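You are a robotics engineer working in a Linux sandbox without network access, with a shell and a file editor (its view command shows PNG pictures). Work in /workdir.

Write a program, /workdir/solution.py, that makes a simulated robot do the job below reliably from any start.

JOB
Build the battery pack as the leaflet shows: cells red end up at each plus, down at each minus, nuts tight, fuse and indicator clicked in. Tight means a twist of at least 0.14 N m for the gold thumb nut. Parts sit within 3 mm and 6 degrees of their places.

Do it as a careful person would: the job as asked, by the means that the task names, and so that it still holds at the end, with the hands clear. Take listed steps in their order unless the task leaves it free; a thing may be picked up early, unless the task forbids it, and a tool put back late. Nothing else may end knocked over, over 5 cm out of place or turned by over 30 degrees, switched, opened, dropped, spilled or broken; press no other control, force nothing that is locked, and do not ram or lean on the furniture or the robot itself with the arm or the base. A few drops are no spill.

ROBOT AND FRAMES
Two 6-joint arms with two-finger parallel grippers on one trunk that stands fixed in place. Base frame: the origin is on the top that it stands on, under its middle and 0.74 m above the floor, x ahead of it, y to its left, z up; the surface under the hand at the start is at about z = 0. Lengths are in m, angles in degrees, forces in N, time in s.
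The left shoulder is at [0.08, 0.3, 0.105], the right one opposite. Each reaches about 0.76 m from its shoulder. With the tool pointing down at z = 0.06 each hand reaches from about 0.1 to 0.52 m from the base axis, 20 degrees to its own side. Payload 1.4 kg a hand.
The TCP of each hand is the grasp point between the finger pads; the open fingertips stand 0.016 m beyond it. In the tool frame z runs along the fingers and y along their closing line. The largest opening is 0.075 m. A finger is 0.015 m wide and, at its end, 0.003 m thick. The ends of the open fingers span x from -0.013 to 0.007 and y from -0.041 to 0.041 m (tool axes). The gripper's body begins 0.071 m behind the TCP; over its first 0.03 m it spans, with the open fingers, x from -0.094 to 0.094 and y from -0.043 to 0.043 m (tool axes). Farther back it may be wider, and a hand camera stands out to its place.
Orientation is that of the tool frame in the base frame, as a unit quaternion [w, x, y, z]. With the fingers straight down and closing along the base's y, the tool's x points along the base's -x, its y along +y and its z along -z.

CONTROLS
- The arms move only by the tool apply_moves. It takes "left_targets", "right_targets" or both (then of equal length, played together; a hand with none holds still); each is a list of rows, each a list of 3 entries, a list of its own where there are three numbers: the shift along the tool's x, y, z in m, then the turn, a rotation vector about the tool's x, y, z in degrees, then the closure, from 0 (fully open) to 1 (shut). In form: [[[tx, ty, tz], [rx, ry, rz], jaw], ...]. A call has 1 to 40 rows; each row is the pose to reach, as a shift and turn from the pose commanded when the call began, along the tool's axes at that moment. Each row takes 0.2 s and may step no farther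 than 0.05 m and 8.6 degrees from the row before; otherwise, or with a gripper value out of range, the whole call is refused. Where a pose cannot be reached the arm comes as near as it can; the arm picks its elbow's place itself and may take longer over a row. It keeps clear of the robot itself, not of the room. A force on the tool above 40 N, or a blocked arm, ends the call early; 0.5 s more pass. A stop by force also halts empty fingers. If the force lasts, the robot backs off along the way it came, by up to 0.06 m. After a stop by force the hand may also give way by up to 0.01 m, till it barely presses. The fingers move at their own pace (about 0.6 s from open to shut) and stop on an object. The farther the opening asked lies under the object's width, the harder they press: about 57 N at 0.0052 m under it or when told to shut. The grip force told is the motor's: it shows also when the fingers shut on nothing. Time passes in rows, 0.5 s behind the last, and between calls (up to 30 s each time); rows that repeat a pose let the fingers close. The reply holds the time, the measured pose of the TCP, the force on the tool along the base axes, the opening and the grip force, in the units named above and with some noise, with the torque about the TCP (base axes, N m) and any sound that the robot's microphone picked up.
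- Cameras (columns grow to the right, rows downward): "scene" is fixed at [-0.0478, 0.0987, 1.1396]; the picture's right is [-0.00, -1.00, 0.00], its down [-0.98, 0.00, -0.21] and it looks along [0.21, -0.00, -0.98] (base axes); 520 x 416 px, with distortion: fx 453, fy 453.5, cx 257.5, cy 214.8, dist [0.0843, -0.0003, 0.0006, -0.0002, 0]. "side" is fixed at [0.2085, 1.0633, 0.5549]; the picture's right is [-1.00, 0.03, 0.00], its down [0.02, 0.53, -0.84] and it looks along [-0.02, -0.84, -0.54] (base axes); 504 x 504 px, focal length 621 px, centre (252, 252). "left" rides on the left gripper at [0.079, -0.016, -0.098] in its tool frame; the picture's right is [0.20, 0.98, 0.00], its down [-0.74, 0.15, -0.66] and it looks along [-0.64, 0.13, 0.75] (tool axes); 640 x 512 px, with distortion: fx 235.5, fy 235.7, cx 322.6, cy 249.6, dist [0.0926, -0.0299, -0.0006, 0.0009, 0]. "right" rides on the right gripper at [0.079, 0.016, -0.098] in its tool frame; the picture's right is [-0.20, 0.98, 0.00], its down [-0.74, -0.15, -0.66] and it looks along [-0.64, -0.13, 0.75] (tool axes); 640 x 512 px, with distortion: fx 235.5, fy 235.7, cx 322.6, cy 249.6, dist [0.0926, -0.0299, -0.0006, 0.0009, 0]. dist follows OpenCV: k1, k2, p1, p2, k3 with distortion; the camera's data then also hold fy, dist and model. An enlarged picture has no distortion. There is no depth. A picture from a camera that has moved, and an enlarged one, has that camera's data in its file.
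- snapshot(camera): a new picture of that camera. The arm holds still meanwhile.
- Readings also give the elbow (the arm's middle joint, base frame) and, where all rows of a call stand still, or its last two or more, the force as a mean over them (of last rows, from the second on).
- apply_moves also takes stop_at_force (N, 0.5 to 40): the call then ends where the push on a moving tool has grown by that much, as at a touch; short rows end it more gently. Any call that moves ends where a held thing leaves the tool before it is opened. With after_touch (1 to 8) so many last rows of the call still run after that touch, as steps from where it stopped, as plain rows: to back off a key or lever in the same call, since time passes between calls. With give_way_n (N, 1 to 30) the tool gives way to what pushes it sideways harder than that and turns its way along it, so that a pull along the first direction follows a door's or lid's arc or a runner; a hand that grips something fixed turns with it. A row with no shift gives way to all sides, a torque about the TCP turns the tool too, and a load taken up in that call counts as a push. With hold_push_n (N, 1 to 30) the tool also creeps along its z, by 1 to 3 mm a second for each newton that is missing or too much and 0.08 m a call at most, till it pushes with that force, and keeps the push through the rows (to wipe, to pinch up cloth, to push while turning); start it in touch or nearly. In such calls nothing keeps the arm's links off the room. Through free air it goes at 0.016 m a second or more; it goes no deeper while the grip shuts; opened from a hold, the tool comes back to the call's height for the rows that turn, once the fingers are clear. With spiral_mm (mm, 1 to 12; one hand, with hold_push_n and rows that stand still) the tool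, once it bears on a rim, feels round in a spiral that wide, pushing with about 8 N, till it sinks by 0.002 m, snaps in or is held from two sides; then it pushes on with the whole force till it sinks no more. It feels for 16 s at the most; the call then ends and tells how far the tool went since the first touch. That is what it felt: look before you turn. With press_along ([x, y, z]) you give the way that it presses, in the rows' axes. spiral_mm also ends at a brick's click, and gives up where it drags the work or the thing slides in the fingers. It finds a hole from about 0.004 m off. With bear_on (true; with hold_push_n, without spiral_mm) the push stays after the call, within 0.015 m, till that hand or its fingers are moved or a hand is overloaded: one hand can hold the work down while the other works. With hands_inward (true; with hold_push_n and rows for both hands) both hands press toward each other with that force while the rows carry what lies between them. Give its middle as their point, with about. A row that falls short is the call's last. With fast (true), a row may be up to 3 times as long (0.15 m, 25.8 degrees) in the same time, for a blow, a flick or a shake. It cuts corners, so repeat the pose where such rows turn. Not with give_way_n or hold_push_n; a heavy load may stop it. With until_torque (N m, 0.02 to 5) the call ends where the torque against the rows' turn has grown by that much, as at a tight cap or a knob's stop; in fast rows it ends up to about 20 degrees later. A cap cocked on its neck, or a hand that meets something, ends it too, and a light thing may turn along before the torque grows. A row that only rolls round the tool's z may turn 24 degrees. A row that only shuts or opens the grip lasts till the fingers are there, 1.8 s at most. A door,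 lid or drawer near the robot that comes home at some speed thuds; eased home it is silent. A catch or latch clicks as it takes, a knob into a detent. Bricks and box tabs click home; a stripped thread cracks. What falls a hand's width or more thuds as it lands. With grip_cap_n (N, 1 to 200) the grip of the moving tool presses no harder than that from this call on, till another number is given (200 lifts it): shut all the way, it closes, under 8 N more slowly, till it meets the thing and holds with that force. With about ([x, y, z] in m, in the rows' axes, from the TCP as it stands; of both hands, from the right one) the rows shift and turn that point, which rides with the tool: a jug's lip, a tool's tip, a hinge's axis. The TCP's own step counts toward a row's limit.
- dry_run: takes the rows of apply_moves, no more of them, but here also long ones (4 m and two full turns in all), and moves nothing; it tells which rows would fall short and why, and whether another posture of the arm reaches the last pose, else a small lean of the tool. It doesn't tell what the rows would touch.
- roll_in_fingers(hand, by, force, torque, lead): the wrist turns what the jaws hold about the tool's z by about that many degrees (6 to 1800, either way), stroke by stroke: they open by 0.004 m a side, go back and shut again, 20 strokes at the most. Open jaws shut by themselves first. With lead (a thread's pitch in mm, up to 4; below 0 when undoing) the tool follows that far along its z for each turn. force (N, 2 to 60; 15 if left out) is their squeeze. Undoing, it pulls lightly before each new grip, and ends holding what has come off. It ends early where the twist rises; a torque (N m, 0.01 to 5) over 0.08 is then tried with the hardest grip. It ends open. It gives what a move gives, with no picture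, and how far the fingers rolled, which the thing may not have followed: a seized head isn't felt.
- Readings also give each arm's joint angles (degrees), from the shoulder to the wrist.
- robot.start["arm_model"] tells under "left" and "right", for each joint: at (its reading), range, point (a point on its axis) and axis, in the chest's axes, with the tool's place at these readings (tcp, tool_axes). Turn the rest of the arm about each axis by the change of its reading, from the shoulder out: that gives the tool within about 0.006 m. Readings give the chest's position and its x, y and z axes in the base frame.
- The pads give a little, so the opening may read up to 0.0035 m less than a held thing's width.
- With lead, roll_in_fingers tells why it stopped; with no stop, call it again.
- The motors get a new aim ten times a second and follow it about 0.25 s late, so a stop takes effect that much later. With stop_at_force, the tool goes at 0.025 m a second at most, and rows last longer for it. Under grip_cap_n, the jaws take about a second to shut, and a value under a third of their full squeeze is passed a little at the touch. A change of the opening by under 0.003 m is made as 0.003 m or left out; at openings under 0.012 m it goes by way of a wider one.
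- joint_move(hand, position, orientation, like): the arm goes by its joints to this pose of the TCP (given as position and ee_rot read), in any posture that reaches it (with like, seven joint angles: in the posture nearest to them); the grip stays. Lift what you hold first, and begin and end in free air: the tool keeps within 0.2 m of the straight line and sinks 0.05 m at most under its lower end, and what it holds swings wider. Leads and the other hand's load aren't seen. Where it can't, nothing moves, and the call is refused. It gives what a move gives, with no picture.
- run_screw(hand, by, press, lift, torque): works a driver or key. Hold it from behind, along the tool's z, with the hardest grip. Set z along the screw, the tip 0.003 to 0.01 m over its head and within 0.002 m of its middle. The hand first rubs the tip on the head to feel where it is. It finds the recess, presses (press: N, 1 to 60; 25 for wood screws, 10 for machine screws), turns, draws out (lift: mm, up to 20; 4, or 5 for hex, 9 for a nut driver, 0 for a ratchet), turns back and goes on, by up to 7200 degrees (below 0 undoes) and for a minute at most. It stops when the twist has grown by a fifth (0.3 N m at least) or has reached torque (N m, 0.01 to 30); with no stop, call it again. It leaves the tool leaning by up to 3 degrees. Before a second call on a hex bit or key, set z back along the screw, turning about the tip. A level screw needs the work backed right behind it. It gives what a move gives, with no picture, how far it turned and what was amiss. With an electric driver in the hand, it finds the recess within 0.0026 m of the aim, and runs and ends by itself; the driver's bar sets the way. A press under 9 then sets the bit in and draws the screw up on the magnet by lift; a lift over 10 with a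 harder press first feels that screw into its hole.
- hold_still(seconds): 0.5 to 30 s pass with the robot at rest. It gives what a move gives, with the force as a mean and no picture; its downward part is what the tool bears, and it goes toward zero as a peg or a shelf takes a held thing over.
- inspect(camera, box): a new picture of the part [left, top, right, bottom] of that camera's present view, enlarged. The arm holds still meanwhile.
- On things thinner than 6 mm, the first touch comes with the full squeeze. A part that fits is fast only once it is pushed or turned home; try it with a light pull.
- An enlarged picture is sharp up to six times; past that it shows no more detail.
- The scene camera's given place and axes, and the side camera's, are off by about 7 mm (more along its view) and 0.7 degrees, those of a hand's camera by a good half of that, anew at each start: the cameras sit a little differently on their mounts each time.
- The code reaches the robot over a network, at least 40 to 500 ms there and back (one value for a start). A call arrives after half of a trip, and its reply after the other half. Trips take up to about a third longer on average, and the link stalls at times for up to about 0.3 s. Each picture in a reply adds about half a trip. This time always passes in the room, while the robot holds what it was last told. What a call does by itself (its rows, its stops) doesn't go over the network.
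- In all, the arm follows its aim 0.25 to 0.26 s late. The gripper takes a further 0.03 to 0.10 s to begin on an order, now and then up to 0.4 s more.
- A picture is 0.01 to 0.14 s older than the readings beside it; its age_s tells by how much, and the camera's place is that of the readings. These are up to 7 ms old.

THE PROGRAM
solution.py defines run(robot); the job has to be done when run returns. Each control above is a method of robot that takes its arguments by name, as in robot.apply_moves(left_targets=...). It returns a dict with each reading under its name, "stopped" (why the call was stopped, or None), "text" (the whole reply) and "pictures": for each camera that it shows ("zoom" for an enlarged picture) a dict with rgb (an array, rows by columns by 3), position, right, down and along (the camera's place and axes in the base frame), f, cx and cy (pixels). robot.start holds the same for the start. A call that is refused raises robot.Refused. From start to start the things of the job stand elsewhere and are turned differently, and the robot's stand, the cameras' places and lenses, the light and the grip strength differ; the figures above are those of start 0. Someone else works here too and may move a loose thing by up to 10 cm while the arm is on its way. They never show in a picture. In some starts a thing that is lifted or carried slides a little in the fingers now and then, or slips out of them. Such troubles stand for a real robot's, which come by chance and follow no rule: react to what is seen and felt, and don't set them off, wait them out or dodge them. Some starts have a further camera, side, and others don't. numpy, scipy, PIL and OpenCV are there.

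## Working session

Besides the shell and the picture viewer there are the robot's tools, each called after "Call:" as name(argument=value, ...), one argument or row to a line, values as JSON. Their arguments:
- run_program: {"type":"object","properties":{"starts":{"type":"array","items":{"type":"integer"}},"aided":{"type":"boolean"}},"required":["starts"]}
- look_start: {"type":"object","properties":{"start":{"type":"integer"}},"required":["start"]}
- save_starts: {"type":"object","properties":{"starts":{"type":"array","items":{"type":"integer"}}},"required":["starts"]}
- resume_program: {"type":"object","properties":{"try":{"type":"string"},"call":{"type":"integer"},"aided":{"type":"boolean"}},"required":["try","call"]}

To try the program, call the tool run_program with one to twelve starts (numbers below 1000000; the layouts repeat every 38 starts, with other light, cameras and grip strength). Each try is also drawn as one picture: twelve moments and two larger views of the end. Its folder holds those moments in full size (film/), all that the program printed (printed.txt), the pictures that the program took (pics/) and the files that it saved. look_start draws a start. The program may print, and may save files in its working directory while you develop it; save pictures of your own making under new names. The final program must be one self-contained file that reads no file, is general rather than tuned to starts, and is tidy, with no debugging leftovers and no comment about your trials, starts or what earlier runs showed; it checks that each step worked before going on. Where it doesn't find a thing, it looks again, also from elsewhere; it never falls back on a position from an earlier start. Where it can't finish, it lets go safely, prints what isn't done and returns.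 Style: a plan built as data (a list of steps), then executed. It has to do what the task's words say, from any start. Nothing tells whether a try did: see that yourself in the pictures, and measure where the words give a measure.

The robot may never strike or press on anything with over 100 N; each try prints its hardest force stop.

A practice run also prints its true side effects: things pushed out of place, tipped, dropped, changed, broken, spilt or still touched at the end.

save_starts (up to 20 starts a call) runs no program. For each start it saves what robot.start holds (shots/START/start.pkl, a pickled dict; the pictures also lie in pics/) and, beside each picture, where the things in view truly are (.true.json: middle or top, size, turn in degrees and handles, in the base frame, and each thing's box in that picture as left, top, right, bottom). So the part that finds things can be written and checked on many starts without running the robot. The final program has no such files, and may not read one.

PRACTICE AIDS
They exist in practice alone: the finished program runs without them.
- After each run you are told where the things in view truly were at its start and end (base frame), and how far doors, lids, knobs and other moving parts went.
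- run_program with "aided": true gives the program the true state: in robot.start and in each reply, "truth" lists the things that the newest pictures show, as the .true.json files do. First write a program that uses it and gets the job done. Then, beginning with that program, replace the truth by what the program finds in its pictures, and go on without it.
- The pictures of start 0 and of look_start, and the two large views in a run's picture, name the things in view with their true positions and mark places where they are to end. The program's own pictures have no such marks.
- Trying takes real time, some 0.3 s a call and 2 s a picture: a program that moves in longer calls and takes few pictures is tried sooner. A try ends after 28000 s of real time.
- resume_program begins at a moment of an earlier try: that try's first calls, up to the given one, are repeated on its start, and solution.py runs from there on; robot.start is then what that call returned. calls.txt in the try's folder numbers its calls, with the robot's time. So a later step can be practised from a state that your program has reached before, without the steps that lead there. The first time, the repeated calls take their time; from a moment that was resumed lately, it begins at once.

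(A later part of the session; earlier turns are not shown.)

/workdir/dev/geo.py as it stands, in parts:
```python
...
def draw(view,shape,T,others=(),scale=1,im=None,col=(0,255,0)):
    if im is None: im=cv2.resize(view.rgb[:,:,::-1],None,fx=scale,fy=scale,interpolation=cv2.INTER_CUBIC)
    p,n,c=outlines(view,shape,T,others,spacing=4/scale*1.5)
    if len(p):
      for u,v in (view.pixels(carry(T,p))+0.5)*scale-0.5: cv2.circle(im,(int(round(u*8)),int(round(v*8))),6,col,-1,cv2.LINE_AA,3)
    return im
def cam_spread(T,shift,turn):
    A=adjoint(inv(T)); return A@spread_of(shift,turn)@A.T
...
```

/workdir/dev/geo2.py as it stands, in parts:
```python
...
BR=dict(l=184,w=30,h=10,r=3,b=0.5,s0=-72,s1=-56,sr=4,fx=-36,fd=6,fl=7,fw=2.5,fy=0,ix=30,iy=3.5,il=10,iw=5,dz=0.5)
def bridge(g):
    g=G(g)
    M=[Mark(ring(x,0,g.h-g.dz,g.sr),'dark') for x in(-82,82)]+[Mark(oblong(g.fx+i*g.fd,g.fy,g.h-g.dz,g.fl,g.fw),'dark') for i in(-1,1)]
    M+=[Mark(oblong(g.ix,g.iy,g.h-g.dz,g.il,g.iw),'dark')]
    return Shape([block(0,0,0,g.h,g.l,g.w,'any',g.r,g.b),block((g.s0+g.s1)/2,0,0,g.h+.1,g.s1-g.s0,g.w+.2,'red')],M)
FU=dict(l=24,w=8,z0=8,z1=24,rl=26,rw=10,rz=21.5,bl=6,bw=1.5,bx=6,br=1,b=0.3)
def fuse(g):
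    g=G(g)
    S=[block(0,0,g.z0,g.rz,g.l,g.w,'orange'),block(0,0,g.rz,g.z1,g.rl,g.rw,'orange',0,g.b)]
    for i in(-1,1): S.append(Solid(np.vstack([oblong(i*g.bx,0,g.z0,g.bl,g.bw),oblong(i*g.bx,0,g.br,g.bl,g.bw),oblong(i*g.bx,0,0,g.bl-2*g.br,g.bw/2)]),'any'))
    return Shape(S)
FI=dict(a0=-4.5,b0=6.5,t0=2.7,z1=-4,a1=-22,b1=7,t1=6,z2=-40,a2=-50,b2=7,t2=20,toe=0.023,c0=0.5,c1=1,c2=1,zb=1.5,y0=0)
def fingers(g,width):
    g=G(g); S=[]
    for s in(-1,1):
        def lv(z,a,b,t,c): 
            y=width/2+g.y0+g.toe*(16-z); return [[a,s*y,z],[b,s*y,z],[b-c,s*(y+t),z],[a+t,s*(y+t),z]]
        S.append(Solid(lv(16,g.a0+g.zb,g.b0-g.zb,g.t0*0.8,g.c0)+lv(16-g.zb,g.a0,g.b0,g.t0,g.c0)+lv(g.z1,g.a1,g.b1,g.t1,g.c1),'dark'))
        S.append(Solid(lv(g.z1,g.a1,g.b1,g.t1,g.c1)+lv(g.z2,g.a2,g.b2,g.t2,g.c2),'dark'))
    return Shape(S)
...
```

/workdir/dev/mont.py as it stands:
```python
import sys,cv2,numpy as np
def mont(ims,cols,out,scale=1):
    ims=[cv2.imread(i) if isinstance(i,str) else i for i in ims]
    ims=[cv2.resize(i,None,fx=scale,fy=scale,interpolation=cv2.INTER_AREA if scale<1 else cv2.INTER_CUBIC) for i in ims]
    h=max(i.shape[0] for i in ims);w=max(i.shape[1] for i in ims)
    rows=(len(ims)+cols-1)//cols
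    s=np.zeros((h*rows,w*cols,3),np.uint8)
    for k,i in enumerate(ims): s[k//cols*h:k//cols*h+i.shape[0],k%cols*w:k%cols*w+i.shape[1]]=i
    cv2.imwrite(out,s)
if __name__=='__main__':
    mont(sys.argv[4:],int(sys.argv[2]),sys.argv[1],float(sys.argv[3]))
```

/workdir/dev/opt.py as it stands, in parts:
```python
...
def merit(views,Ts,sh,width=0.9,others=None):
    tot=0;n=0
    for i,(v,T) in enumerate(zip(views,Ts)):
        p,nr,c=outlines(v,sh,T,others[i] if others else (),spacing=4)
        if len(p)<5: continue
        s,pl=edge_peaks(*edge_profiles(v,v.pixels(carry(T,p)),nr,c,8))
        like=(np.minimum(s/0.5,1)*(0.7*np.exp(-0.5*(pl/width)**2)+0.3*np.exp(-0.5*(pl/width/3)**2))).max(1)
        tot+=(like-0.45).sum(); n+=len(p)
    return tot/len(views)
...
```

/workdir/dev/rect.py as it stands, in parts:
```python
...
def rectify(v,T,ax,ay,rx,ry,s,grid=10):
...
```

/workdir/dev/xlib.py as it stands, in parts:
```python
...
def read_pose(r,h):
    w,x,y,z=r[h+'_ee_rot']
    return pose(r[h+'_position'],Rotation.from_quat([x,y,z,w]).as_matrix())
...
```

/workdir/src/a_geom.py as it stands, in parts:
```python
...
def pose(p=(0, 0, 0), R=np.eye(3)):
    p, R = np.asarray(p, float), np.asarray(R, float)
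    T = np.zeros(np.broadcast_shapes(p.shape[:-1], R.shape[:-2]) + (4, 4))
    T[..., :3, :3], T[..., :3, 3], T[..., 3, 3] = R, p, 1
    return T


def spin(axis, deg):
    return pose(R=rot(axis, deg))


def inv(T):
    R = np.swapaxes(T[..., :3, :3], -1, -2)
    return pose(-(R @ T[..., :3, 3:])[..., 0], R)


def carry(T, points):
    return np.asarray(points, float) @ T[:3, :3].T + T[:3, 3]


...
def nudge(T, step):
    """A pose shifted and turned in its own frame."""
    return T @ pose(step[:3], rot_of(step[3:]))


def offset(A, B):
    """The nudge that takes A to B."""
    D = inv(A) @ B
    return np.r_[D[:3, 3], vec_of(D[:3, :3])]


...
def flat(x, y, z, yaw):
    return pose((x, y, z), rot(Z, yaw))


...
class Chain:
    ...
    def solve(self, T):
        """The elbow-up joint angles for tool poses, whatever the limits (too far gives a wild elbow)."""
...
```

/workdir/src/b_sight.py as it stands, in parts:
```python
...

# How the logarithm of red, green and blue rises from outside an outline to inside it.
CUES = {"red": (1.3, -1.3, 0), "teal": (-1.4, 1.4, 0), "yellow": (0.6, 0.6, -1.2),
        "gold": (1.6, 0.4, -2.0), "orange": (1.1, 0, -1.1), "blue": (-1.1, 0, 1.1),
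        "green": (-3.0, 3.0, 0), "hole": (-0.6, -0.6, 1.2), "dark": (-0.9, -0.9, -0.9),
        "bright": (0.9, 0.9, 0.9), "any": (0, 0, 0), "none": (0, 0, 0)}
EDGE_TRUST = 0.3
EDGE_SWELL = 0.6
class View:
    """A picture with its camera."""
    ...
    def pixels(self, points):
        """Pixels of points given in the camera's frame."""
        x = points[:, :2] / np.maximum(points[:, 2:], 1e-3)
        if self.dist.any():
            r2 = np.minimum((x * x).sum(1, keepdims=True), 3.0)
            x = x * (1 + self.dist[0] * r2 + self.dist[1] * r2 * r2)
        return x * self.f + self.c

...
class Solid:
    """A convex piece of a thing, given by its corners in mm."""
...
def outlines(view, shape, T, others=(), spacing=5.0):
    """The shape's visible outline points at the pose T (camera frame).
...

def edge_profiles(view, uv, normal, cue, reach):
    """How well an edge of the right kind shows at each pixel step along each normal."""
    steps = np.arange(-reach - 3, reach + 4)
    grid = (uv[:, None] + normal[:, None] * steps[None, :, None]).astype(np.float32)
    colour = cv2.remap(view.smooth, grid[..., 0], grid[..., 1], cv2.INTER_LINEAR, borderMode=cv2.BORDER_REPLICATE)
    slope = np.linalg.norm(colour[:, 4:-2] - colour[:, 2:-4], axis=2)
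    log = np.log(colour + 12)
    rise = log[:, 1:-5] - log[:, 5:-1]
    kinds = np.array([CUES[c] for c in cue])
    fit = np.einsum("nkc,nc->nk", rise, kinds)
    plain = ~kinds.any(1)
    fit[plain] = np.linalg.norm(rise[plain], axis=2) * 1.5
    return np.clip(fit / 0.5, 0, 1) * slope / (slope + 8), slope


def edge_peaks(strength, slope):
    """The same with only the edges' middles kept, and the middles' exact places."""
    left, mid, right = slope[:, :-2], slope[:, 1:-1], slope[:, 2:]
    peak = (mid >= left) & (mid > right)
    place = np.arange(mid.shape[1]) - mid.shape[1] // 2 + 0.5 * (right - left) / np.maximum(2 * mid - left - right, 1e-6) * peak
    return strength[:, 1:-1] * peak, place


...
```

View /workdir/view/a.png

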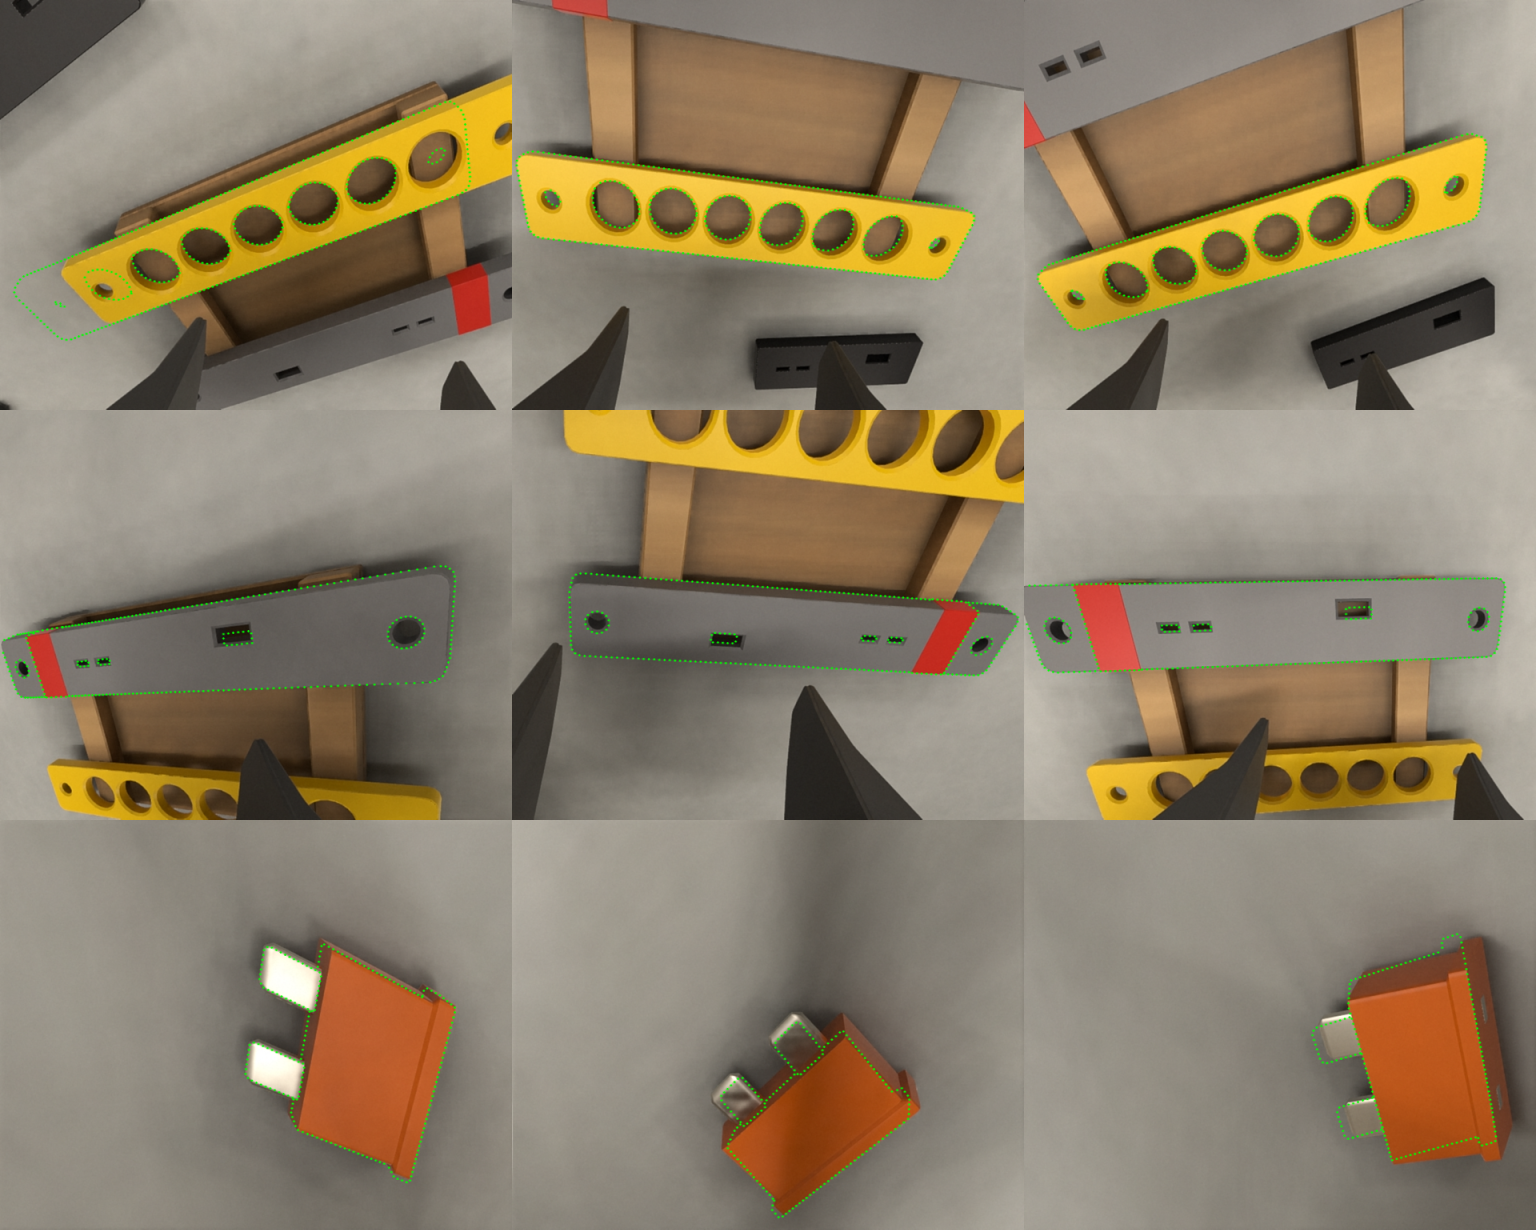

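```bash
cd /workdir; python3 - <<'E'
s=open('src/b_sight.py').read()
a=s.index("def edge_profiles"); 
new='''def cue_match(rise, cue):
    """How well the rises of log colour across outline points (first axis) suit their cues."""
    kinds = np.array([CUES[c] for c in cue], np.float32)
    match = np.einsum("nkc,nc->nk", rise, kinds)
    plain = ~kinds.any(1)
    match[plain] = np.linalg.norm(rise[plain], axis=2) * 1.5
    return match / 0.5


def sample(image, uv):
    uv = uv.astype(np.float32)
    return cv2.remap(image, uv[..., 0], uv[..., 1], cv2.INTER_LINEAR, borderMode=cv2.BORDER_REPLICATE)


def edges_along(view, uv, normal, cue, reach):
    """The strengths and exact places of the right kind of edges, pixel by pixel along each normal."""
    colour = sample(view.smooth, uv[:, None] + normal[:, None] * np.arange(-reach - 4, reach + 5)[None, :, None])
    slope = np.linalg.norm(colour[:, 4:-2] - colour[:, 2:-4], axis=2)
    log = np.log(colour + 12)
    left, mid, right = slope[:, :-2], slope[:, 1:-1], slope[:, 2:]
    peak = (mid >= left) & (mid > right)
    strength = np.clip(cue_match(log[:, 2:-6] - log[:, 6:-2], cue), 0, 1) * mid / (mid + 8) * peak
    return strength, np.arange(-reach, reach + 1) + 0.5 * (right - left) / np.maximum(2 * mid - left - right, 1e-6) * peak


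def picture_slopes(view, T, p):
    """The pixels of a shape's points, and how they move as the shape is nudged."""
    local = carry(T, p)
    uv = view.pixels(local)
    by_shift = np.stack([view.pixels(local + 1e-5 * e) - uv for e in T[:3, :3].T], 2) / 1e-5
    return uv, np.concatenate([by_shift, np.cross(p[:, None], by_shift)], 2)


class Fit:
    """A shape's pose in a camera's frame, what the picture tells of it, and how well it matched."""

    def __init__(self, T, information=np.zeros((6, 6)), pull=np.zeros(6), score=0.0, count=0):
        self.T, self.information, self.pull, self.score, self.count = T, information, pull, score, count


class Fitter:
    """Lays a shape's outlines on a picture's edges, from a guess with the covariance spread."""

    def __init__(self, view, shape, guess, spread, others=()):
        self.view, self.shape, self.guess, self.spread, self.others = view, shape, guess, spread, others
        self.prior = np.linalg.inv(spread)
        self.rng = np.random.default_rng(0)

    def search(self, T, scale, count, keep=1):
        """The best of many random poses round T, and how many pixels they were spread over."""
        view = self.view
        p, normal, cue = outlines(view, self.shape, T, self.others, spacing=9)
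        if len(p) < 8:
            return [T], 0.0
        thin = slice(None, None, 1 + len(p) // 160)
        p, normal, cue = p[thin], normal[thin], cue[thin]
        uv, slopes = picture_slopes(view, T, p)
        trials = self.rng.standard_normal((count, 6)) @ np.linalg.cholesky(self.spread).T * scale
        trials[0] = 0
        at = np.einsum("nij,kj->nki", slopes, trials)
        loose = float(np.sqrt((at ** 2).mean()))
        depth = float(np.clip(loose / 3, 2.0, max(np.sqrt(np.linalg.eigvalsh(np.cov(uv.T))[0]) / 2, 2.0)))
        shrink = max(depth / 2, 1.0)
        small = cv2.resize(view.smooth, None, fx=1 / shrink, fy=1 / shrink, interpolation=cv2.INTER_AREA)
        log = np.log(small + 12)
        inner, outer = (sample(log, (at + (uv + side * depth * normal)[:, None] + 0.5) / shrink - 0.5)
                        for side in (-1, 1))
        total = trials + offset(self.guess, T)
        merit = np.tanh(cue_match(inner - outer, cue)).mean(0) - 0.003 * ((total @ self.prior) * total).sum(1)
        best = []
        for k in np.argsort(-merit)[:60]:
            if len(best) < keep and merit[k] > 0.7 * merit.max() and all(
                    np.sqrt(((at[:, k] - at[:, j]) ** 2).mean()) > 0.6 * loose for j in best):
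                best.append(k)
        return [nudge(T, trials[k]) for k in best or [0]], loose

    def polish(self, T, widths):
        prior = block_diag(self.prior, EDGE_SWELL ** -2)
        swell = 0.0
        for width in widths:
            p, normal, cue = outlines(self.view, self.shape, T, self.others)
            if len(p) < 10:
                return Fit(self.guess)
            uv, slopes = picture_slopes(self.view, T, p)
            J = np.c_[np.einsum("ni,nij->nj", normal, slopes), np.ones(len(p))]
            strength, place = edges_along(self.view, uv, normal, cue, int(3 * width) + 1)
            step, rows, behind = np.r_[np.zeros(6), swell], np.arange(len(p)), np.r_[offset(self.guess, T), 0]
            for _ in range(4):
                like = strength * np.exp(-0.5 * ((place - (J @ step)[:, None]) / width) ** 2)
                best = like.argmax(1)
                weight = like[rows, best]
                information = (J.T * weight) @ J * EDGE_TRUST
                pull = (J.T * weight) @ place[rows, best] * EDGE_TRUST
                step = np.linalg.solve(information + prior, pull - prior @ behind)
            T, swell = nudge(T, step[:6]), step[6]
        share = information[:6, 6] / (information[6, 6] + prior[6, 6])
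        return Fit(T, information[:6, :6] - np.outer(share, information[:6, 6]), (pull - information @ step)[:6],
                   float(np.minimum(weight / 0.5, 1).mean()), len(p))

    def fit(self):
        starts, loose = self.search(self.guess, 1.3, 1500, keep=3)
        fits = []
        for T in starts if loose > 2.5 else [self.guess]:
            scale, left = 1.3, loose
            while left > 6:
                scale, left = scale * 0.45, left * 0.45
                T = self.search(T, scale, 500)[0][0]
            fits.append(self.polish(T, (6.0, 4.0, 2.5, 1.6, 1.2) if loose > 2.5 else (3.0, 1.8, 1.2)))
            if fits[-1].score > 0.9:
                break
        return max(fits, key=lambda fit: fit.score)


def fit_shape(view, shape, guess, spread, others=()):
    return Fitter(view, shape, guess, spread, others).fit()
'''
open('src/b_sight.py','w').write(s[:a]+new)
s=open('dev/opt.py').read()
s=s.replace("s,pl=edge_peaks(*edge_profiles(v,v.pixels(carry(T,p)),nr,c,8))","s,pl=edges_along(v,v.pixels(carry(T,p)),nr,c,7)")
open('dev/opt.py','w').write(s)
E
python3 dev/geo.py | head -12; (timeout 500 python3 dev/geo2.py spacer > /tmp/s.txt 2>&1 &  timeout 200 python3 dev/geo2.py fuse > /tmp/f.txt 2>&1; wait); cat /tmp/s.txt /tmp/f.txt
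cat > /tmp/r.py <<'E'
import sys; sys.path.insert(0,'/workdir/dev')
from geo2 import *
from rect import rectify
log=[e for e in pickle.load(open('runs/007_start0/log.pkl','rb')) if e['tag']=='pic']
ims=[]
g=dict(BR,r=4,s0=-71.9,s1=-56.1,sr=4.5,il=11,iw=6,iy=3,ix=31)
for e in log:
    if e['name'] in('bridge00','bridge02','bridge04'):
        v=View(e['pic']);Gs=inv(v.pose)@flat(.412,.519,.016,-98); f=fit_shape(v,bridge(g),Gs,cam_spread(Gs,7,2.5))
        v.pose=np.eye(4); ims.append(rectify(v,f.T@pose((0,0,.01)),X,Y,(-95,95),(-16,16),8,5))
mont(ims,1,'view/b.png')
E
python3 /tmp/r.py;  python3 dev/mont.py view/a.png 1 1 view/fuse.png view/b.png
```

```text
base00 0.93 420 0.1 [-2.065 -1.265 -1.706  2.51   0.184 -1.489]
base01 0.85 492 0.1 [-4.162 -1.504 -0.405  2.58   0.332 -0.807]
base02 0.85 452 0.09 [-6.096  2.747  5.642  1.228  3.223  0.927]
base03 0.89 431 0.09 [-7.248  0.628  1.224  1.888  1.881 -0.542]
base04 0.85 518 0.1 [-11.066  -3.8     5.725  -1.537   3.15    1.268]
base05 0.74 452 0.09 [-9.91   3.895  4.002  2.573  1.128 -2.682]
base06 0.88 463 0.1 [-6.152  0.855  4.068  1.043  2.911  0.544]
base07 0.87 489 0.1 [-10.876  -3.51    1.601  -0.354   3.3    -0.145]
base08 0.92 421 0.09 [-10.282   3.434   1.254   1.582   2.613  -0.786]
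base09 0.91 461 0.09 [-3.333  0.997 -0.927  2.61   1.269 -1.122]
base10 0.9 462 0.09 [-4.521  4.82  -0.208  2.397  0.998 -0.816]
base11 0.68 442 0.09 [-2.607 -2.541  1.644  1.326  2.717 -0.006]
0.98 469 82.0
0.97 474 82.0
0.98 470 -98.0
0.98 491 -98.0
0.92 427 -98.0
0.5 246.5 {'l': 184, 'w': 30, 'h': 8, 'r': 4.0, 'b': 0.5, 'cr': 9.6, 'cc': 1.2, 'cd': 1.2, 'sr': 3.9, 'sc': 1.2, 'sd': 0.7}
0.25 274.1 {'l': 184, 'w': 30, 'h': 8, 'r': 4.25, 'b': 0.5, 'cr': 9.85, 'cc': 1.2, 'cd': 0.7, 'sr': 3.9, 'sc': 1.2, 'sd': 0.7}
0.12 278.0 {'l': 184, 'w': 30.12, 'h': 8, 'r': 4.37, 'b': 0.5, 'cr': 9.85, 'cc': 1.2, 'cd': 0.7, 'sr': 3.9, 'sc': 1.2, 'sd': 0.7}
0.74 251 -150.0
0.77 210 -150.0
0.59 199 -120.00000000000004
0.69 218 -150.0
0.53 197 -120.00000000000004
0.5 3.6 {'l': 24, 'w': 8, 'z0': 8, 'z1': 24, 'rl': 26, 'rw': 9.5, 'rz': 22.5, 'bl': 5.0, 'bw': 3.0, 'bx': 6, 'br': 1, 'b': 0.3}
0.25 20.8 {'l': 24, 'w': 7.75, 'z0': 8, 'z1': 24, 'rl': 26, 'rw': 9.75, 'rz': 21.75, 'bl': 4.75, 'bw': 3.25, 'bx': 6, 'br': 0.75, 'b': 0.3}
0.12 28.9 {'l': 23.88, 'w': 7.87, 'z0': 8, 'z1': 24, 'rl': 26, 'rw': 9.87, 'rz': 21.27, 'bl': 4.75, 'bw': 3.01, 'bx': 6, 'br': 0.75, 'b': 0.3}
```

View /workdir/view/a.png

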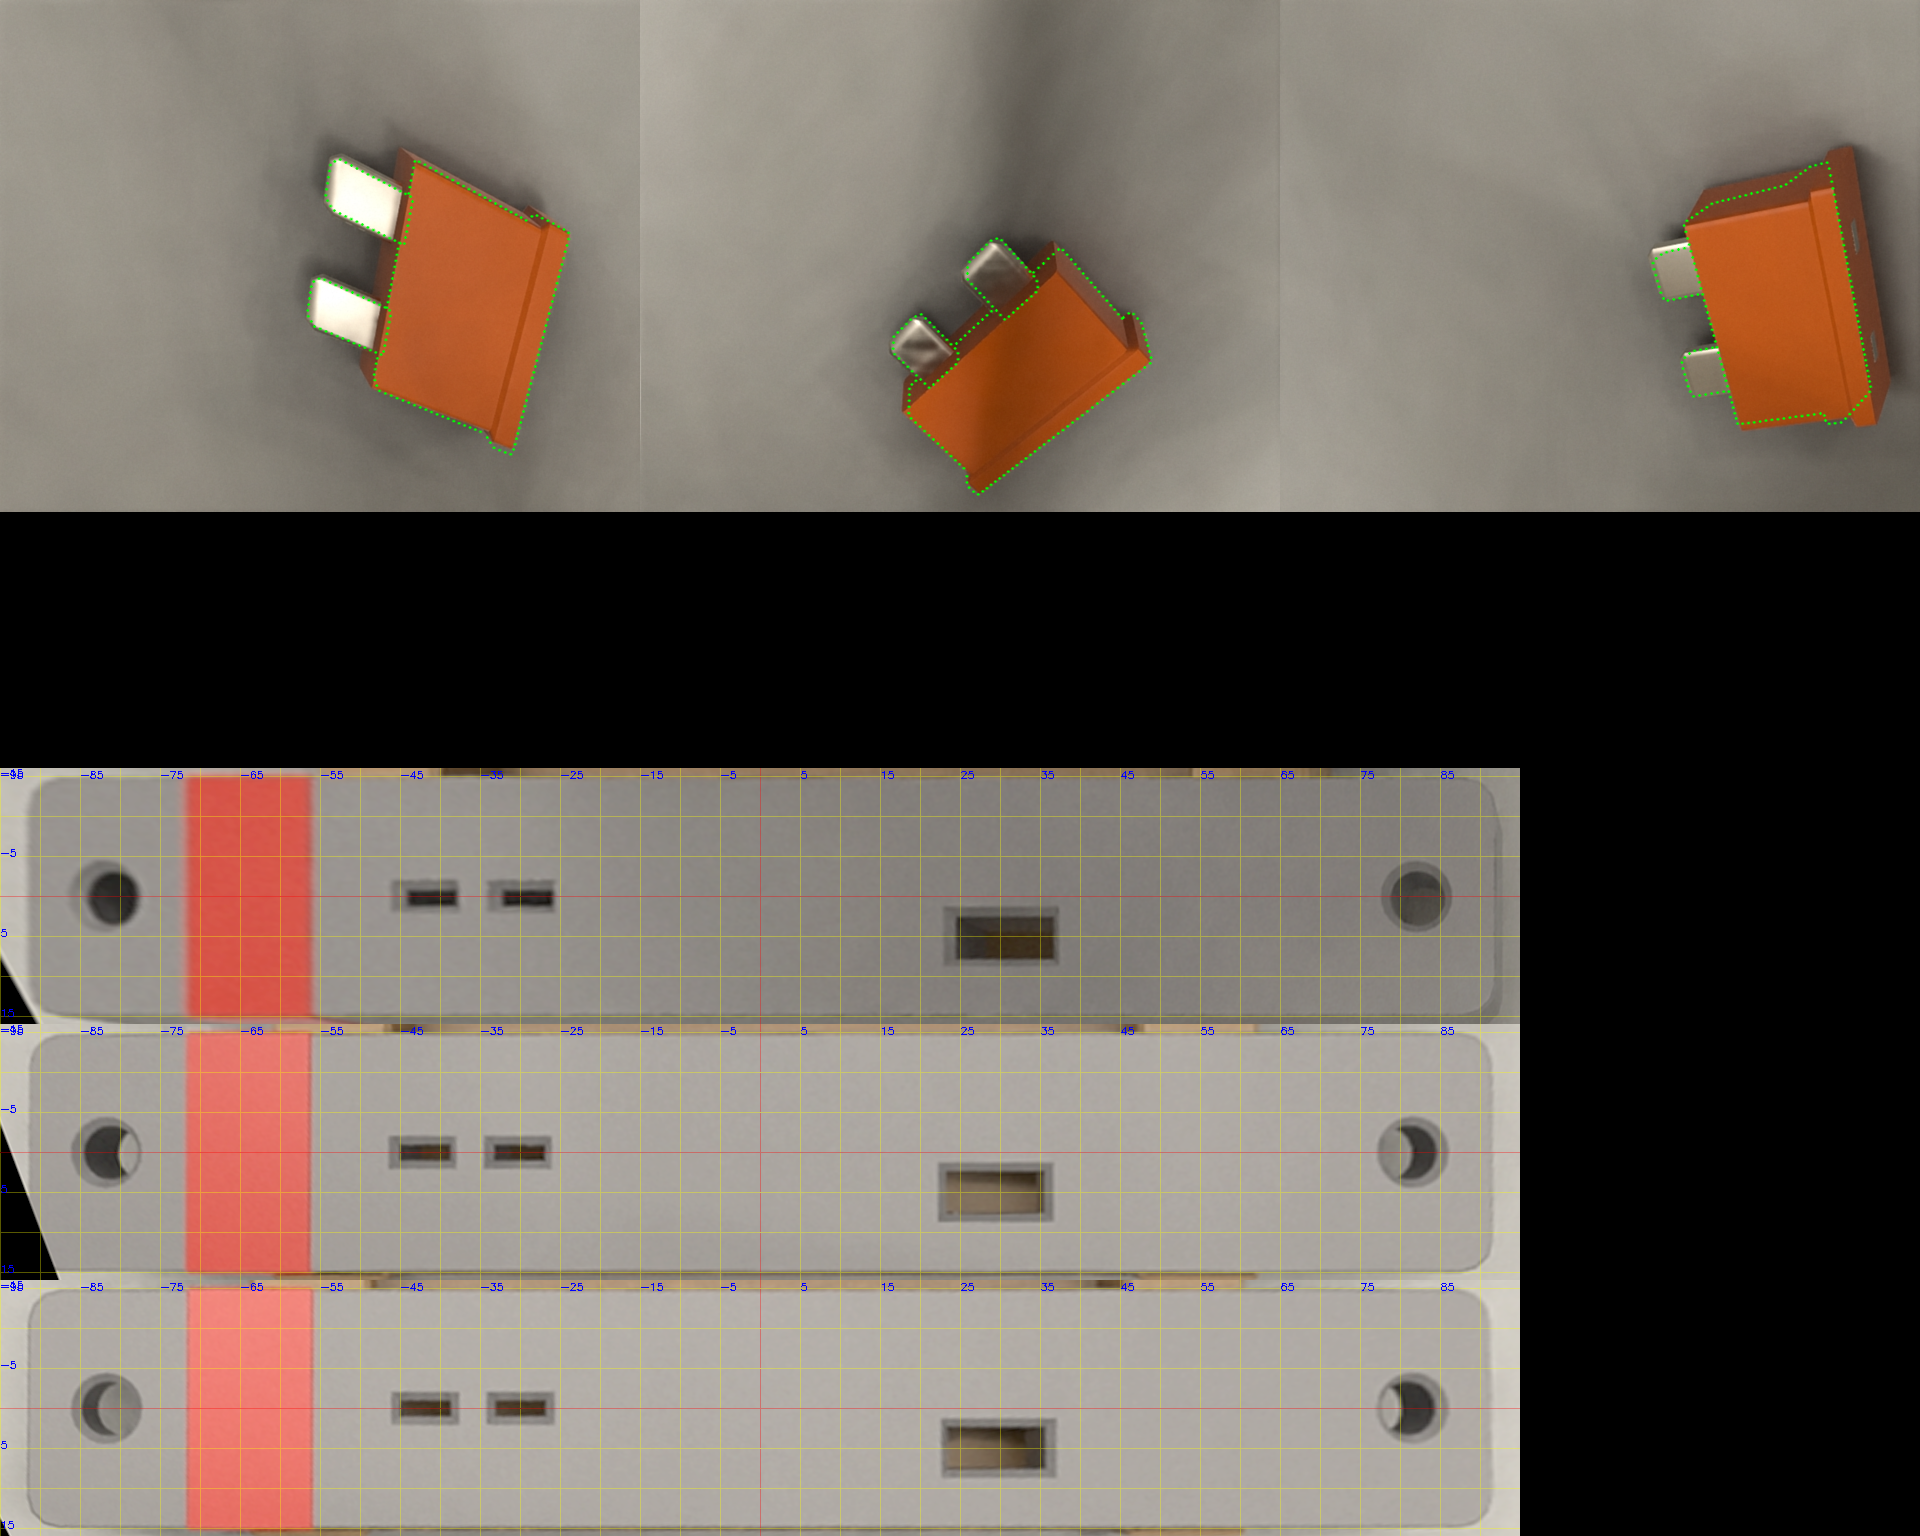

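```bash
cd /workdir; python3 - <<'E'
s=open('src/b_sight.py').read()
a=s.index("# How the logarithm"); b=s.index("EDGE_TRUST")
s=s[:a]+'''# What rises from outside an outline to inside it: weights for log red, green and blue, and its full value.
CUES = {"red": (1.3, -1.3, 0, 1.3), "teal": (-1.4, 1.4, 0, 1.1), "yellow": (0.6, 0.6, -1.2, 1.5),
        "gold": (1.6, 0.4, -2.0, 1.6), "orange": (1.1, 0, -1.1, 0.9), "blue": (-1.1, 0, 1.1, 0.9),
        "green": (-3.0, 3.0, 0, 9), "hole": (-0.6, -0.6, 1.2, 1.5), "dark": (-0.9, -0.9, -0.9, 99),
        "bright": (0.9, 0.9, 0.9, 99), "any": (0, 0, 0, 0), "none": (0, 0, 0, 0)}
'''+s[b:]
a=s.index("def cue_match"); b=s.index("def sample")
s=s[:a]+'''def cue_match(inner, outer, cue):
    """How well the log colours on both sides of outline points (first axis) suit their cues."""
    kinds = np.array([CUES[c] for c in cue], np.float32)
    full = kinds[:, 3:]
    inside, outside = (np.clip(np.einsum("nkc,nc->nk", log, kinds[:, :3]), -full, full) for log in (inner, outer))
    match, plain = inside - outside, ~kinds.any(1)
    match[plain] = np.linalg.norm((inner - outer)[plain], axis=2) * 1.5
    return match / 0.5


'''+s[b:]
s=s.replace("cue_match(log[:, 2:-6] - log[:, 6:-2], cue)","cue_match(log[:, 2:-6], log[:, 6:-2], cue)").replace("cue_match(inner - outer, cue)","cue_match(inner, outer, cue)")
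open('src/b_sight.py','w').write(s)
E
timeout 200 python3 dev/geo2.py fuse
cat > dev/geo3.py <<'E'
from geo2 import *
from scipy.optimize import minimize
log=[e for e in pickle.load(open('runs/009_start0/log.pkl','rb')) if e['tag']=='pic' and e['name'][0]=='h']
views=[View(e['pic']) for e in log]; W=[e['r']['left_gripper_width']*1000 for e in log]; print(W)
C=inv(read_pose(log[0]['r'],'left'))@views[0].pose; T0=inv(C)
g=dict(FI)
def tot(g,T,width): return np.mean([merit([v],[T],fingers(g,w),width) for v,w in zip(views,W)])
Gs=T0; f=fit_shape(views[0],fingers(g,W[0]),Gs,cam_spread(Gs,4,0.3)); T=f.T; print(f.score,(inv(T)[:3,3]-C[:3,3])*1000)
for st,width in((2,6),(1,3),(0.5,1.5),(0.25,1),(0.12,0.9)):
  best=tot(g,T,width)
  for rep in range(4):
    for k in list(g)+[0,1,2,5]:
        if k in('y0',): continue
        for d in(st,-st):
            moved=False
            while True:
                h=dict(g);U=T
                if isinstance(k,str): h[k]+=d*(0.01 if k=='toe' else 1)
                else: U=nudge(T,np.eye(6)[k]*d*(1e-3 if k<3 else 0.004))
                try: m=tot(h,U,width)
                except Exception: break
                if m>best+1e-2: g,T,best,moved=h,U,m,True
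                else: break
            if moved: break
  print(st,round(best,1),{k:round(v,3) for k,v in g.items()},offset(C,inv(T))*([1000]*3+[57.3]*3),(inv(T)[:3,3]-C[:3,3])*1000,flush=True)
mont([draw(v,fingers(g,w),T) for v,w in zip(views,W)][::2],3,'view/b.png')
E
timeout 500 python3 dev/geo3.py; python3 dev/mont.py view/a.png 1 0.8 view/fuse.png view/b.png
```

```text
0.74 251 -120.00000000000004
0.76 210 -150.0
0.63 223 -120.00000000000004
0.69 206 -120.00000000000004
0.61 208 -150.0
0.5 9.6 {'l': 24, 'w': 8, 'z0': 8, 'z1': 24, 'rl': 26, 'rw': 10, 'rz': 21.0, 'bl': 5.0, 'bw': 1.5, 'bx': 6, 'br': 0.5, 'b': 0.3}
0.25 35.5 {'l': 24, 'w': 8.25, 'z0': 8, 'z1': 24, 'rl': 26, 'rw': 10.25, 'rz': 21.25, 'bl': 4.75, 'bw': 2.5, 'bx': 6, 'br': 0.75, 'b': 0.3}
0.12 47.1 {'l': 24, 'w': 8.25, 'z0': 8, 'z1': 24, 'rl': 26, 'rw': 10.37, 'rz': 21.37, 'bl': 4.75, 'bw': 2.62, 'bx': 6, 'br': 0.63, 'b': 0.3}
[74.80000000000001, 52.8, 29.6, 18.599999999999998, 0.0]
0.6344030686793829 [-0.0298 -3.4381 -2.0301]
2 87.1 {'a0': -10.5, 'b0': 8.5, 't0': 2.7, 'z1': -8, 'a1': -28, 'b1': 7, 't1': 6, 'z2': -42, 'a2': -48, 'b2': 7, 't2': 20, 'toe': 0.023, 'c0': 0.5, 'c1': -1, 'c2': 1, 'zb': -0.5, 'y0': 0} [-2.7235 -0.5005 -0.4746  0.1094 -0.4882  0.5602] [ 0.1235 -2.8066 -0.0301]
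1 70.1 {'a0': -9.5, 'b0': 7.5, 't0': 2.7, 'z1': -9, 'a1': -30, 'b1': 7, 't1': 6, 'z2': -43, 'a2': -52, 'b2': 8, 't2': 20, 'toe': 0.033, 'c0': 0.5, 'c1': -1, 'c2': 2, 'zb': -0.5, 'y0': 0} [-2.7235 -0.5005 -0.4746  0.1094 -0.4882  0.5602] [ 0.1235 -2.8066 -0.0301]
0.5 39.7 {'a0': -7.0, 'b0': 8.0, 't0': 2.7, 'z1': -9.5, 'a1': -30, 'b1': 7, 't1': 6, 'z2': -43, 'a2': -52, 'b2': 8, 't2': 20, 'toe': 0.033, 'c0': 0.5, 'c1': -1, 'c2': 2, 'zb': -0.5, 'y0': 0} [-2.7235 -0.5005 -0.4746  0.1094 -0.4882  0.5602] [ 0.1235 -2.8066 -0.0301]
0.25 24.0 {'a0': -6.75, 'b0': 7.75, 't0': 3.2, 'z1': -9.5, 'a1': -29.75, 'b1': 7, 't1': 6, 'z2': -43.25, 'a2': -52.5, 'b2': 8, 't2': 20, 'toe': 0.033, 'c0': 1.25, 'c1': -1, 'c2': 2, 'zb': -0.75, 'y0': 0} [-2.8047 -0.4987 -0.4729  0.1094 -0.4506  0.517 ] [ 0.1046 -2.8856 -0.0301]
0.12 20.2 {'a0': -6.87, 'b0': 7.75, 't0': 3.44, 'z1': -9.5, 'a1': -29.63, 'b1': 7, 't1': 6, 'z2': -43.25, 'a2': -52.38, 'b2': 8, 't2': 20, 'toe': 0.033, 'c0': 1.37, 'c1': -0.88, 'c2': 2.12, 'zb': -0.63, 'y0': 0} [-2.8048 -0.4197 -0.5633  0.1094 -0.4506  0.517 ] [ 0.1046 -2.8856 -0.1501]
```

View /workdir/view/a.png

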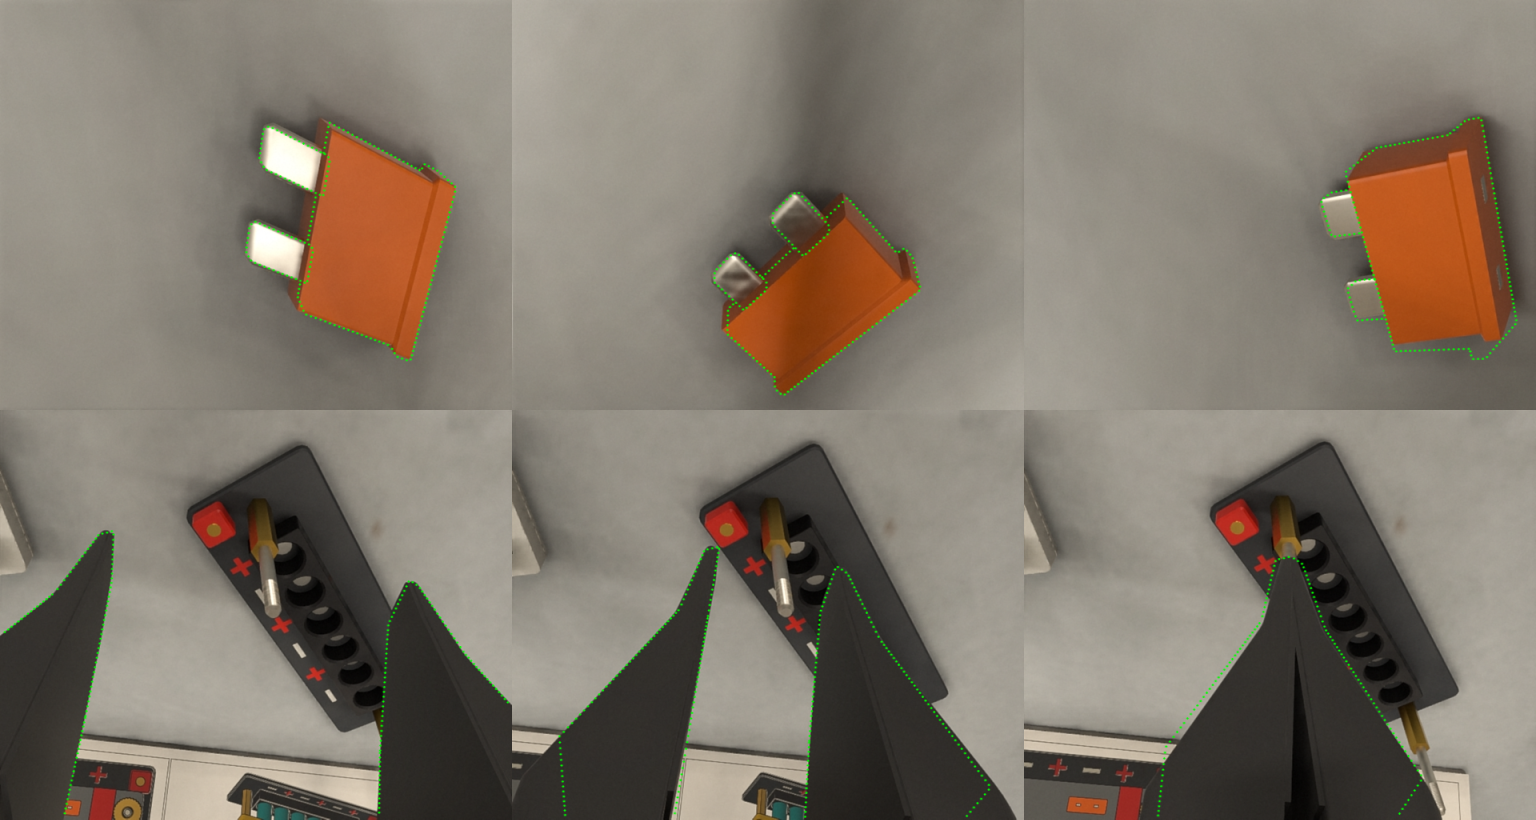

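```bash
cd /workdir; python3 - <<'E'
s=open('src/b_sight.py').read()
s=s.replace("fits.append(self.polish(T, (6.0, 4.0, 2.5, 1.6, 1.2) if loose > 2.5 else (3.0, 1.8, 1.2)))","fits.append(self.polish(T, np.geomspace(np.clip(loose / 2, 3, 14), 1.2, 3 if loose < 6 else 7)))")
open('src/b_sight.py','w').write(s)
E
cat > dev/bundle.py <<'E'
from geo2 import *
from scipy.spatial import cKDTree
def bundle(build,g,views,Ts,fixed=(),widths=(10,6,4,3,2,1.5,1.2,1.2),shared=False,prior=(8,5),gs=2.0,others=None,scale={}):
    """build(g,i)"""
    g=dict(g); g0=dict(g); keys=[k for k in g if k not in fixed]; Ts=list(Ts); T0=list(Ts); n=len(keys); m=1 if shared else len(views)
    for w in widths:
        H=np.zeros((n+6*m,)*2);b=np.zeros(n+6*m);sc=[]
        for i,(v,T) in enumerate(zip(views,Ts)):
            o=others[i] if others else ()
            p,nr,c=outlines(v,build(g,i),T,o,spacing=3); uv,D=picture_slopes(v,T,p)
            s,pl=edges_along(v,uv,nr,c,int(3*w)+1); like=s*np.exp(-.5*(pl/w)**2); k=like.argmax(1); r=np.arange(len(p)); wt=like[r,k]; res=pl[r,k]
            sc.append(np.minimum(wt/.5,1).mean())
            J=np.zeros((len(p),n+6*m)); j=0 if shared else i
            J[:,n+6*j:n+6*j+6]=np.einsum('ni,nij->nj',nr,D)
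            def dist(h):
                p2,n2,c2=outlines(v,build(h,i),T,o,spacing=1.5); u2=v.pixels(carry(T,p2)); d,ix=cKDTree(np.c_[u2,n2*8]).query(np.c_[uv,nr*8]); return ((u2[ix]-uv)*n2[ix]).sum(1)*(d<6)
            d0=dist(g)
            for a,key in enumerate(keys):
                h=dict(g);e=0.1*scale.get(key,1);h[key]+=e; J[:,a]=np.clip(dist(h)-d0,-2,2)/e
            H+=(J.T*wt)@J*0.3;b+=(J.T*wt)@res*0.3
        P=np.r_[[1/(gs*scale.get(k,1))**2 for k in keys],np.tile(np.r_[[1e6/prior[0]**2]*3,[3283/prior[1]**2]*3],m)]
        x0=np.r_[[g[k]-g0[k] for k in keys],np.concatenate([offset(a,c) for a,c in zip(T0[:m],Ts)])]
        x=np.linalg.solve(H+np.diag(P),b-P*x0)
        for a,k in enumerate(keys): g[k]+=x[a]
        Ts=[nudge(T,x[n+6*(0 if shared else i):][:6]) for i,T in enumerate(Ts)]
    sd=np.sqrt(np.diag(np.linalg.inv(H+np.diag(P))))
    print('scores',np.round(sc,2));print(', '.join('%s=%.2f(%.2f)'%(k,g[k],s) for k,s in zip(keys,sd)),flush=True)
    return g,Ts
E
cat > dev/geo3.py <<'E'
from bundle import *
if sys.argv[1]=='fing':
    log=[e for e in pickle.load(open('runs/009_start0/log.pkl','rb')) if e['tag']=='pic' and e['name'][0]=='h']
    views=[View(e['pic']) for e in log]; W=[e['r']['left_gripper_width']*1000 for e in log]
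    C=inv(read_pose(log[0]['r'],'left'))@views[0].pose; T0=inv(C)
    g=dict(FI,z1=-8,a1=-28,t1=6,z2=-42,a2=-55,toe=.03)
    def b(g,i):
        s=fingers(g,W[i]); s.solids+= [Solid([[x,y,z] for x in(-60,20) for y in(-70,70) for z in(-70,-38)],'none')]; return s
    g,Ts=bundle(b,g,views,[nudge(T0,[0,.003,0,0,0,0])]*5,fixed=('y0','b0','z2'),shared=True,prior=(5,.3),widths=(14,10,8,6,4,4,3,3,2,2,1.5,1.2),gs=3,scale=dict(toe=.01))
    print(offset(C,inv(Ts[0]))*([1000]*3+[57.3]*3),(inv(Ts[0])[:3,3]-C[:3,3])*1000)
    mont([draw(v,b(g,i),Ts[0]) for i,v in enumerate(views)][::2],3,'view/b.png')
else:
    log=[e for e in pickle.load(open('runs/007_start0/log.pkl','rb')) if e['tag']=='pic' and e['name'].startswith('fuse')]
    views=[View(e['pic']) for e in log];g=dict(FU,bl=5.5);Ts=[]
    for v in views:
        Gs=inv(v.pose)@flat(.184,.363,.005,-141)@spin(X,88)@pose((0,0,-.012)); f=fit_shape(v,fuse(g),Gs,cam_spread(Gs,7,2.5)); print(f.score); Ts.append(f.T)
    g,Ts=bundle(lambda g,i:fuse(g),g,views,Ts,fixed=('rl',),prior=(8,3),gs=1)
    mont([draw(v,fuse(g),T) for v,T in zip(views,Ts)][:3],3,'view/fuse.png')
E
(timeout 500 python3 dev/geo3.py fing >/tmp/a.txt 2>&1 & timeout 500 python3 dev/geo3.py fuse; wait); cat /tmp/a.txt; python3 dev/mont.py view/a.png 1 0.7 view/fuse.png view/b.png
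```

```text
0.7448825243558735
0.7717170430210569
0.6075404005557374
0.7071727552174895
0.6965461491274287
scores [0.91 0.79 0.88 0.9  0.93]
l=24.21(0.16), w=8.59(0.12), z0=6.97(0.06), z1=24.50(0.10), rw=9.50(0.14), rz=21.96(0.19), bl=5.04(0.05), bw=2.00(0.11), bx=6.16(0.05), br=0.84(0.06), b=-0.16(0.10)
scores [0.93 0.81 0.68 0.53 0.12]
a0=-4.19(0.64), t0=3.17(0.11), z1=-9.90(0.52), a1=-32.48(1.32), b1=7.45(1.09), t1=6.79(0.12), a2=-55.00(3.00), b2=5.11(1.97), t2=18.59(0.44), toe=0.03(0.00), c0=0.08(0.29), c1=0.61(1.07), c2=-2.24(1.98), zb=-0.94(0.26)
[-3.4676 -0.3319 -1.4506 -0.0973 -0.1839  0.6234] [ 0.4774 -3.639  -0.8766]
```

```bash
cd /workdir; sed -i 's/g=dict(FI,z1=-8,a1=-28,t1=6,z2=-42,a2=-55,toe=.03)/g=dict(FI,z1=-9,a1=-28,t1=6,z2=-42,a2=-55,t2=18,toe=.03,zb=0)/; s/\[nudge(T0,\[0,.003,0,0,0,0\])\]\*5,fixed=(.y0.,.b0.,.z2.)/[nudge(T0,[.002,.003,-.003,0,0,0])]*5,fixed=("b0","z2","zb","a2","c0","b2")/; s/widths=(14,10,8,6,4,4,3,3,2,2,1.5,1.2)/widths=(14,14,10,10,8,6,4,4,3,3,2,2,1.5,1.2)/' dev/geo3.py; timeout 550 python3 dev/geo3.py fing;  python3 dev/armfit4.py 2>&1 | tail -4; python3 dev/mont.py view/a.png 1 0.7 view/fuse.png view/b.png
```

```text
scores [0.93 0.81 0.68 0.52 0.1 ]
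a0=-4.75(0.57), t0=3.18(0.09), z1=-10.28(0.51), a1=-31.72(1.42), b1=6.01(1.09), t1=6.85(0.12), t2=18.42(0.49), toe=0.04(0.00), c1=0.00(1.06), c2=0.49(0.65), y0=-0.25(0.09)
[-3.4794  0.4589 -0.9903 -0.1333 -0.2187  0.7348] [-0.4047 -3.4686 -1.0501]
['mount', 'comp'] cost 85 rms [0.33 0.33 0.25 0.11 0.1  0.05] 
 off [-0.24  0.15  1.07  2.22 -0.06  1.29] cam [-4.52  2.36 -3.24 -0.12  0.24  0.36] 
 shift [-0. -0. -0.] rotw [ 0. -0. -0.] sep [-0.  0.  0. -0.  0. -0.] 
 comp [-0.    0.04 -0.02  0.53  0.62  0.21] mount [14.85 -1.31 -5.76  0.23 -1.1   0.24] [-0.15 -0.    0.    0.  ]
```

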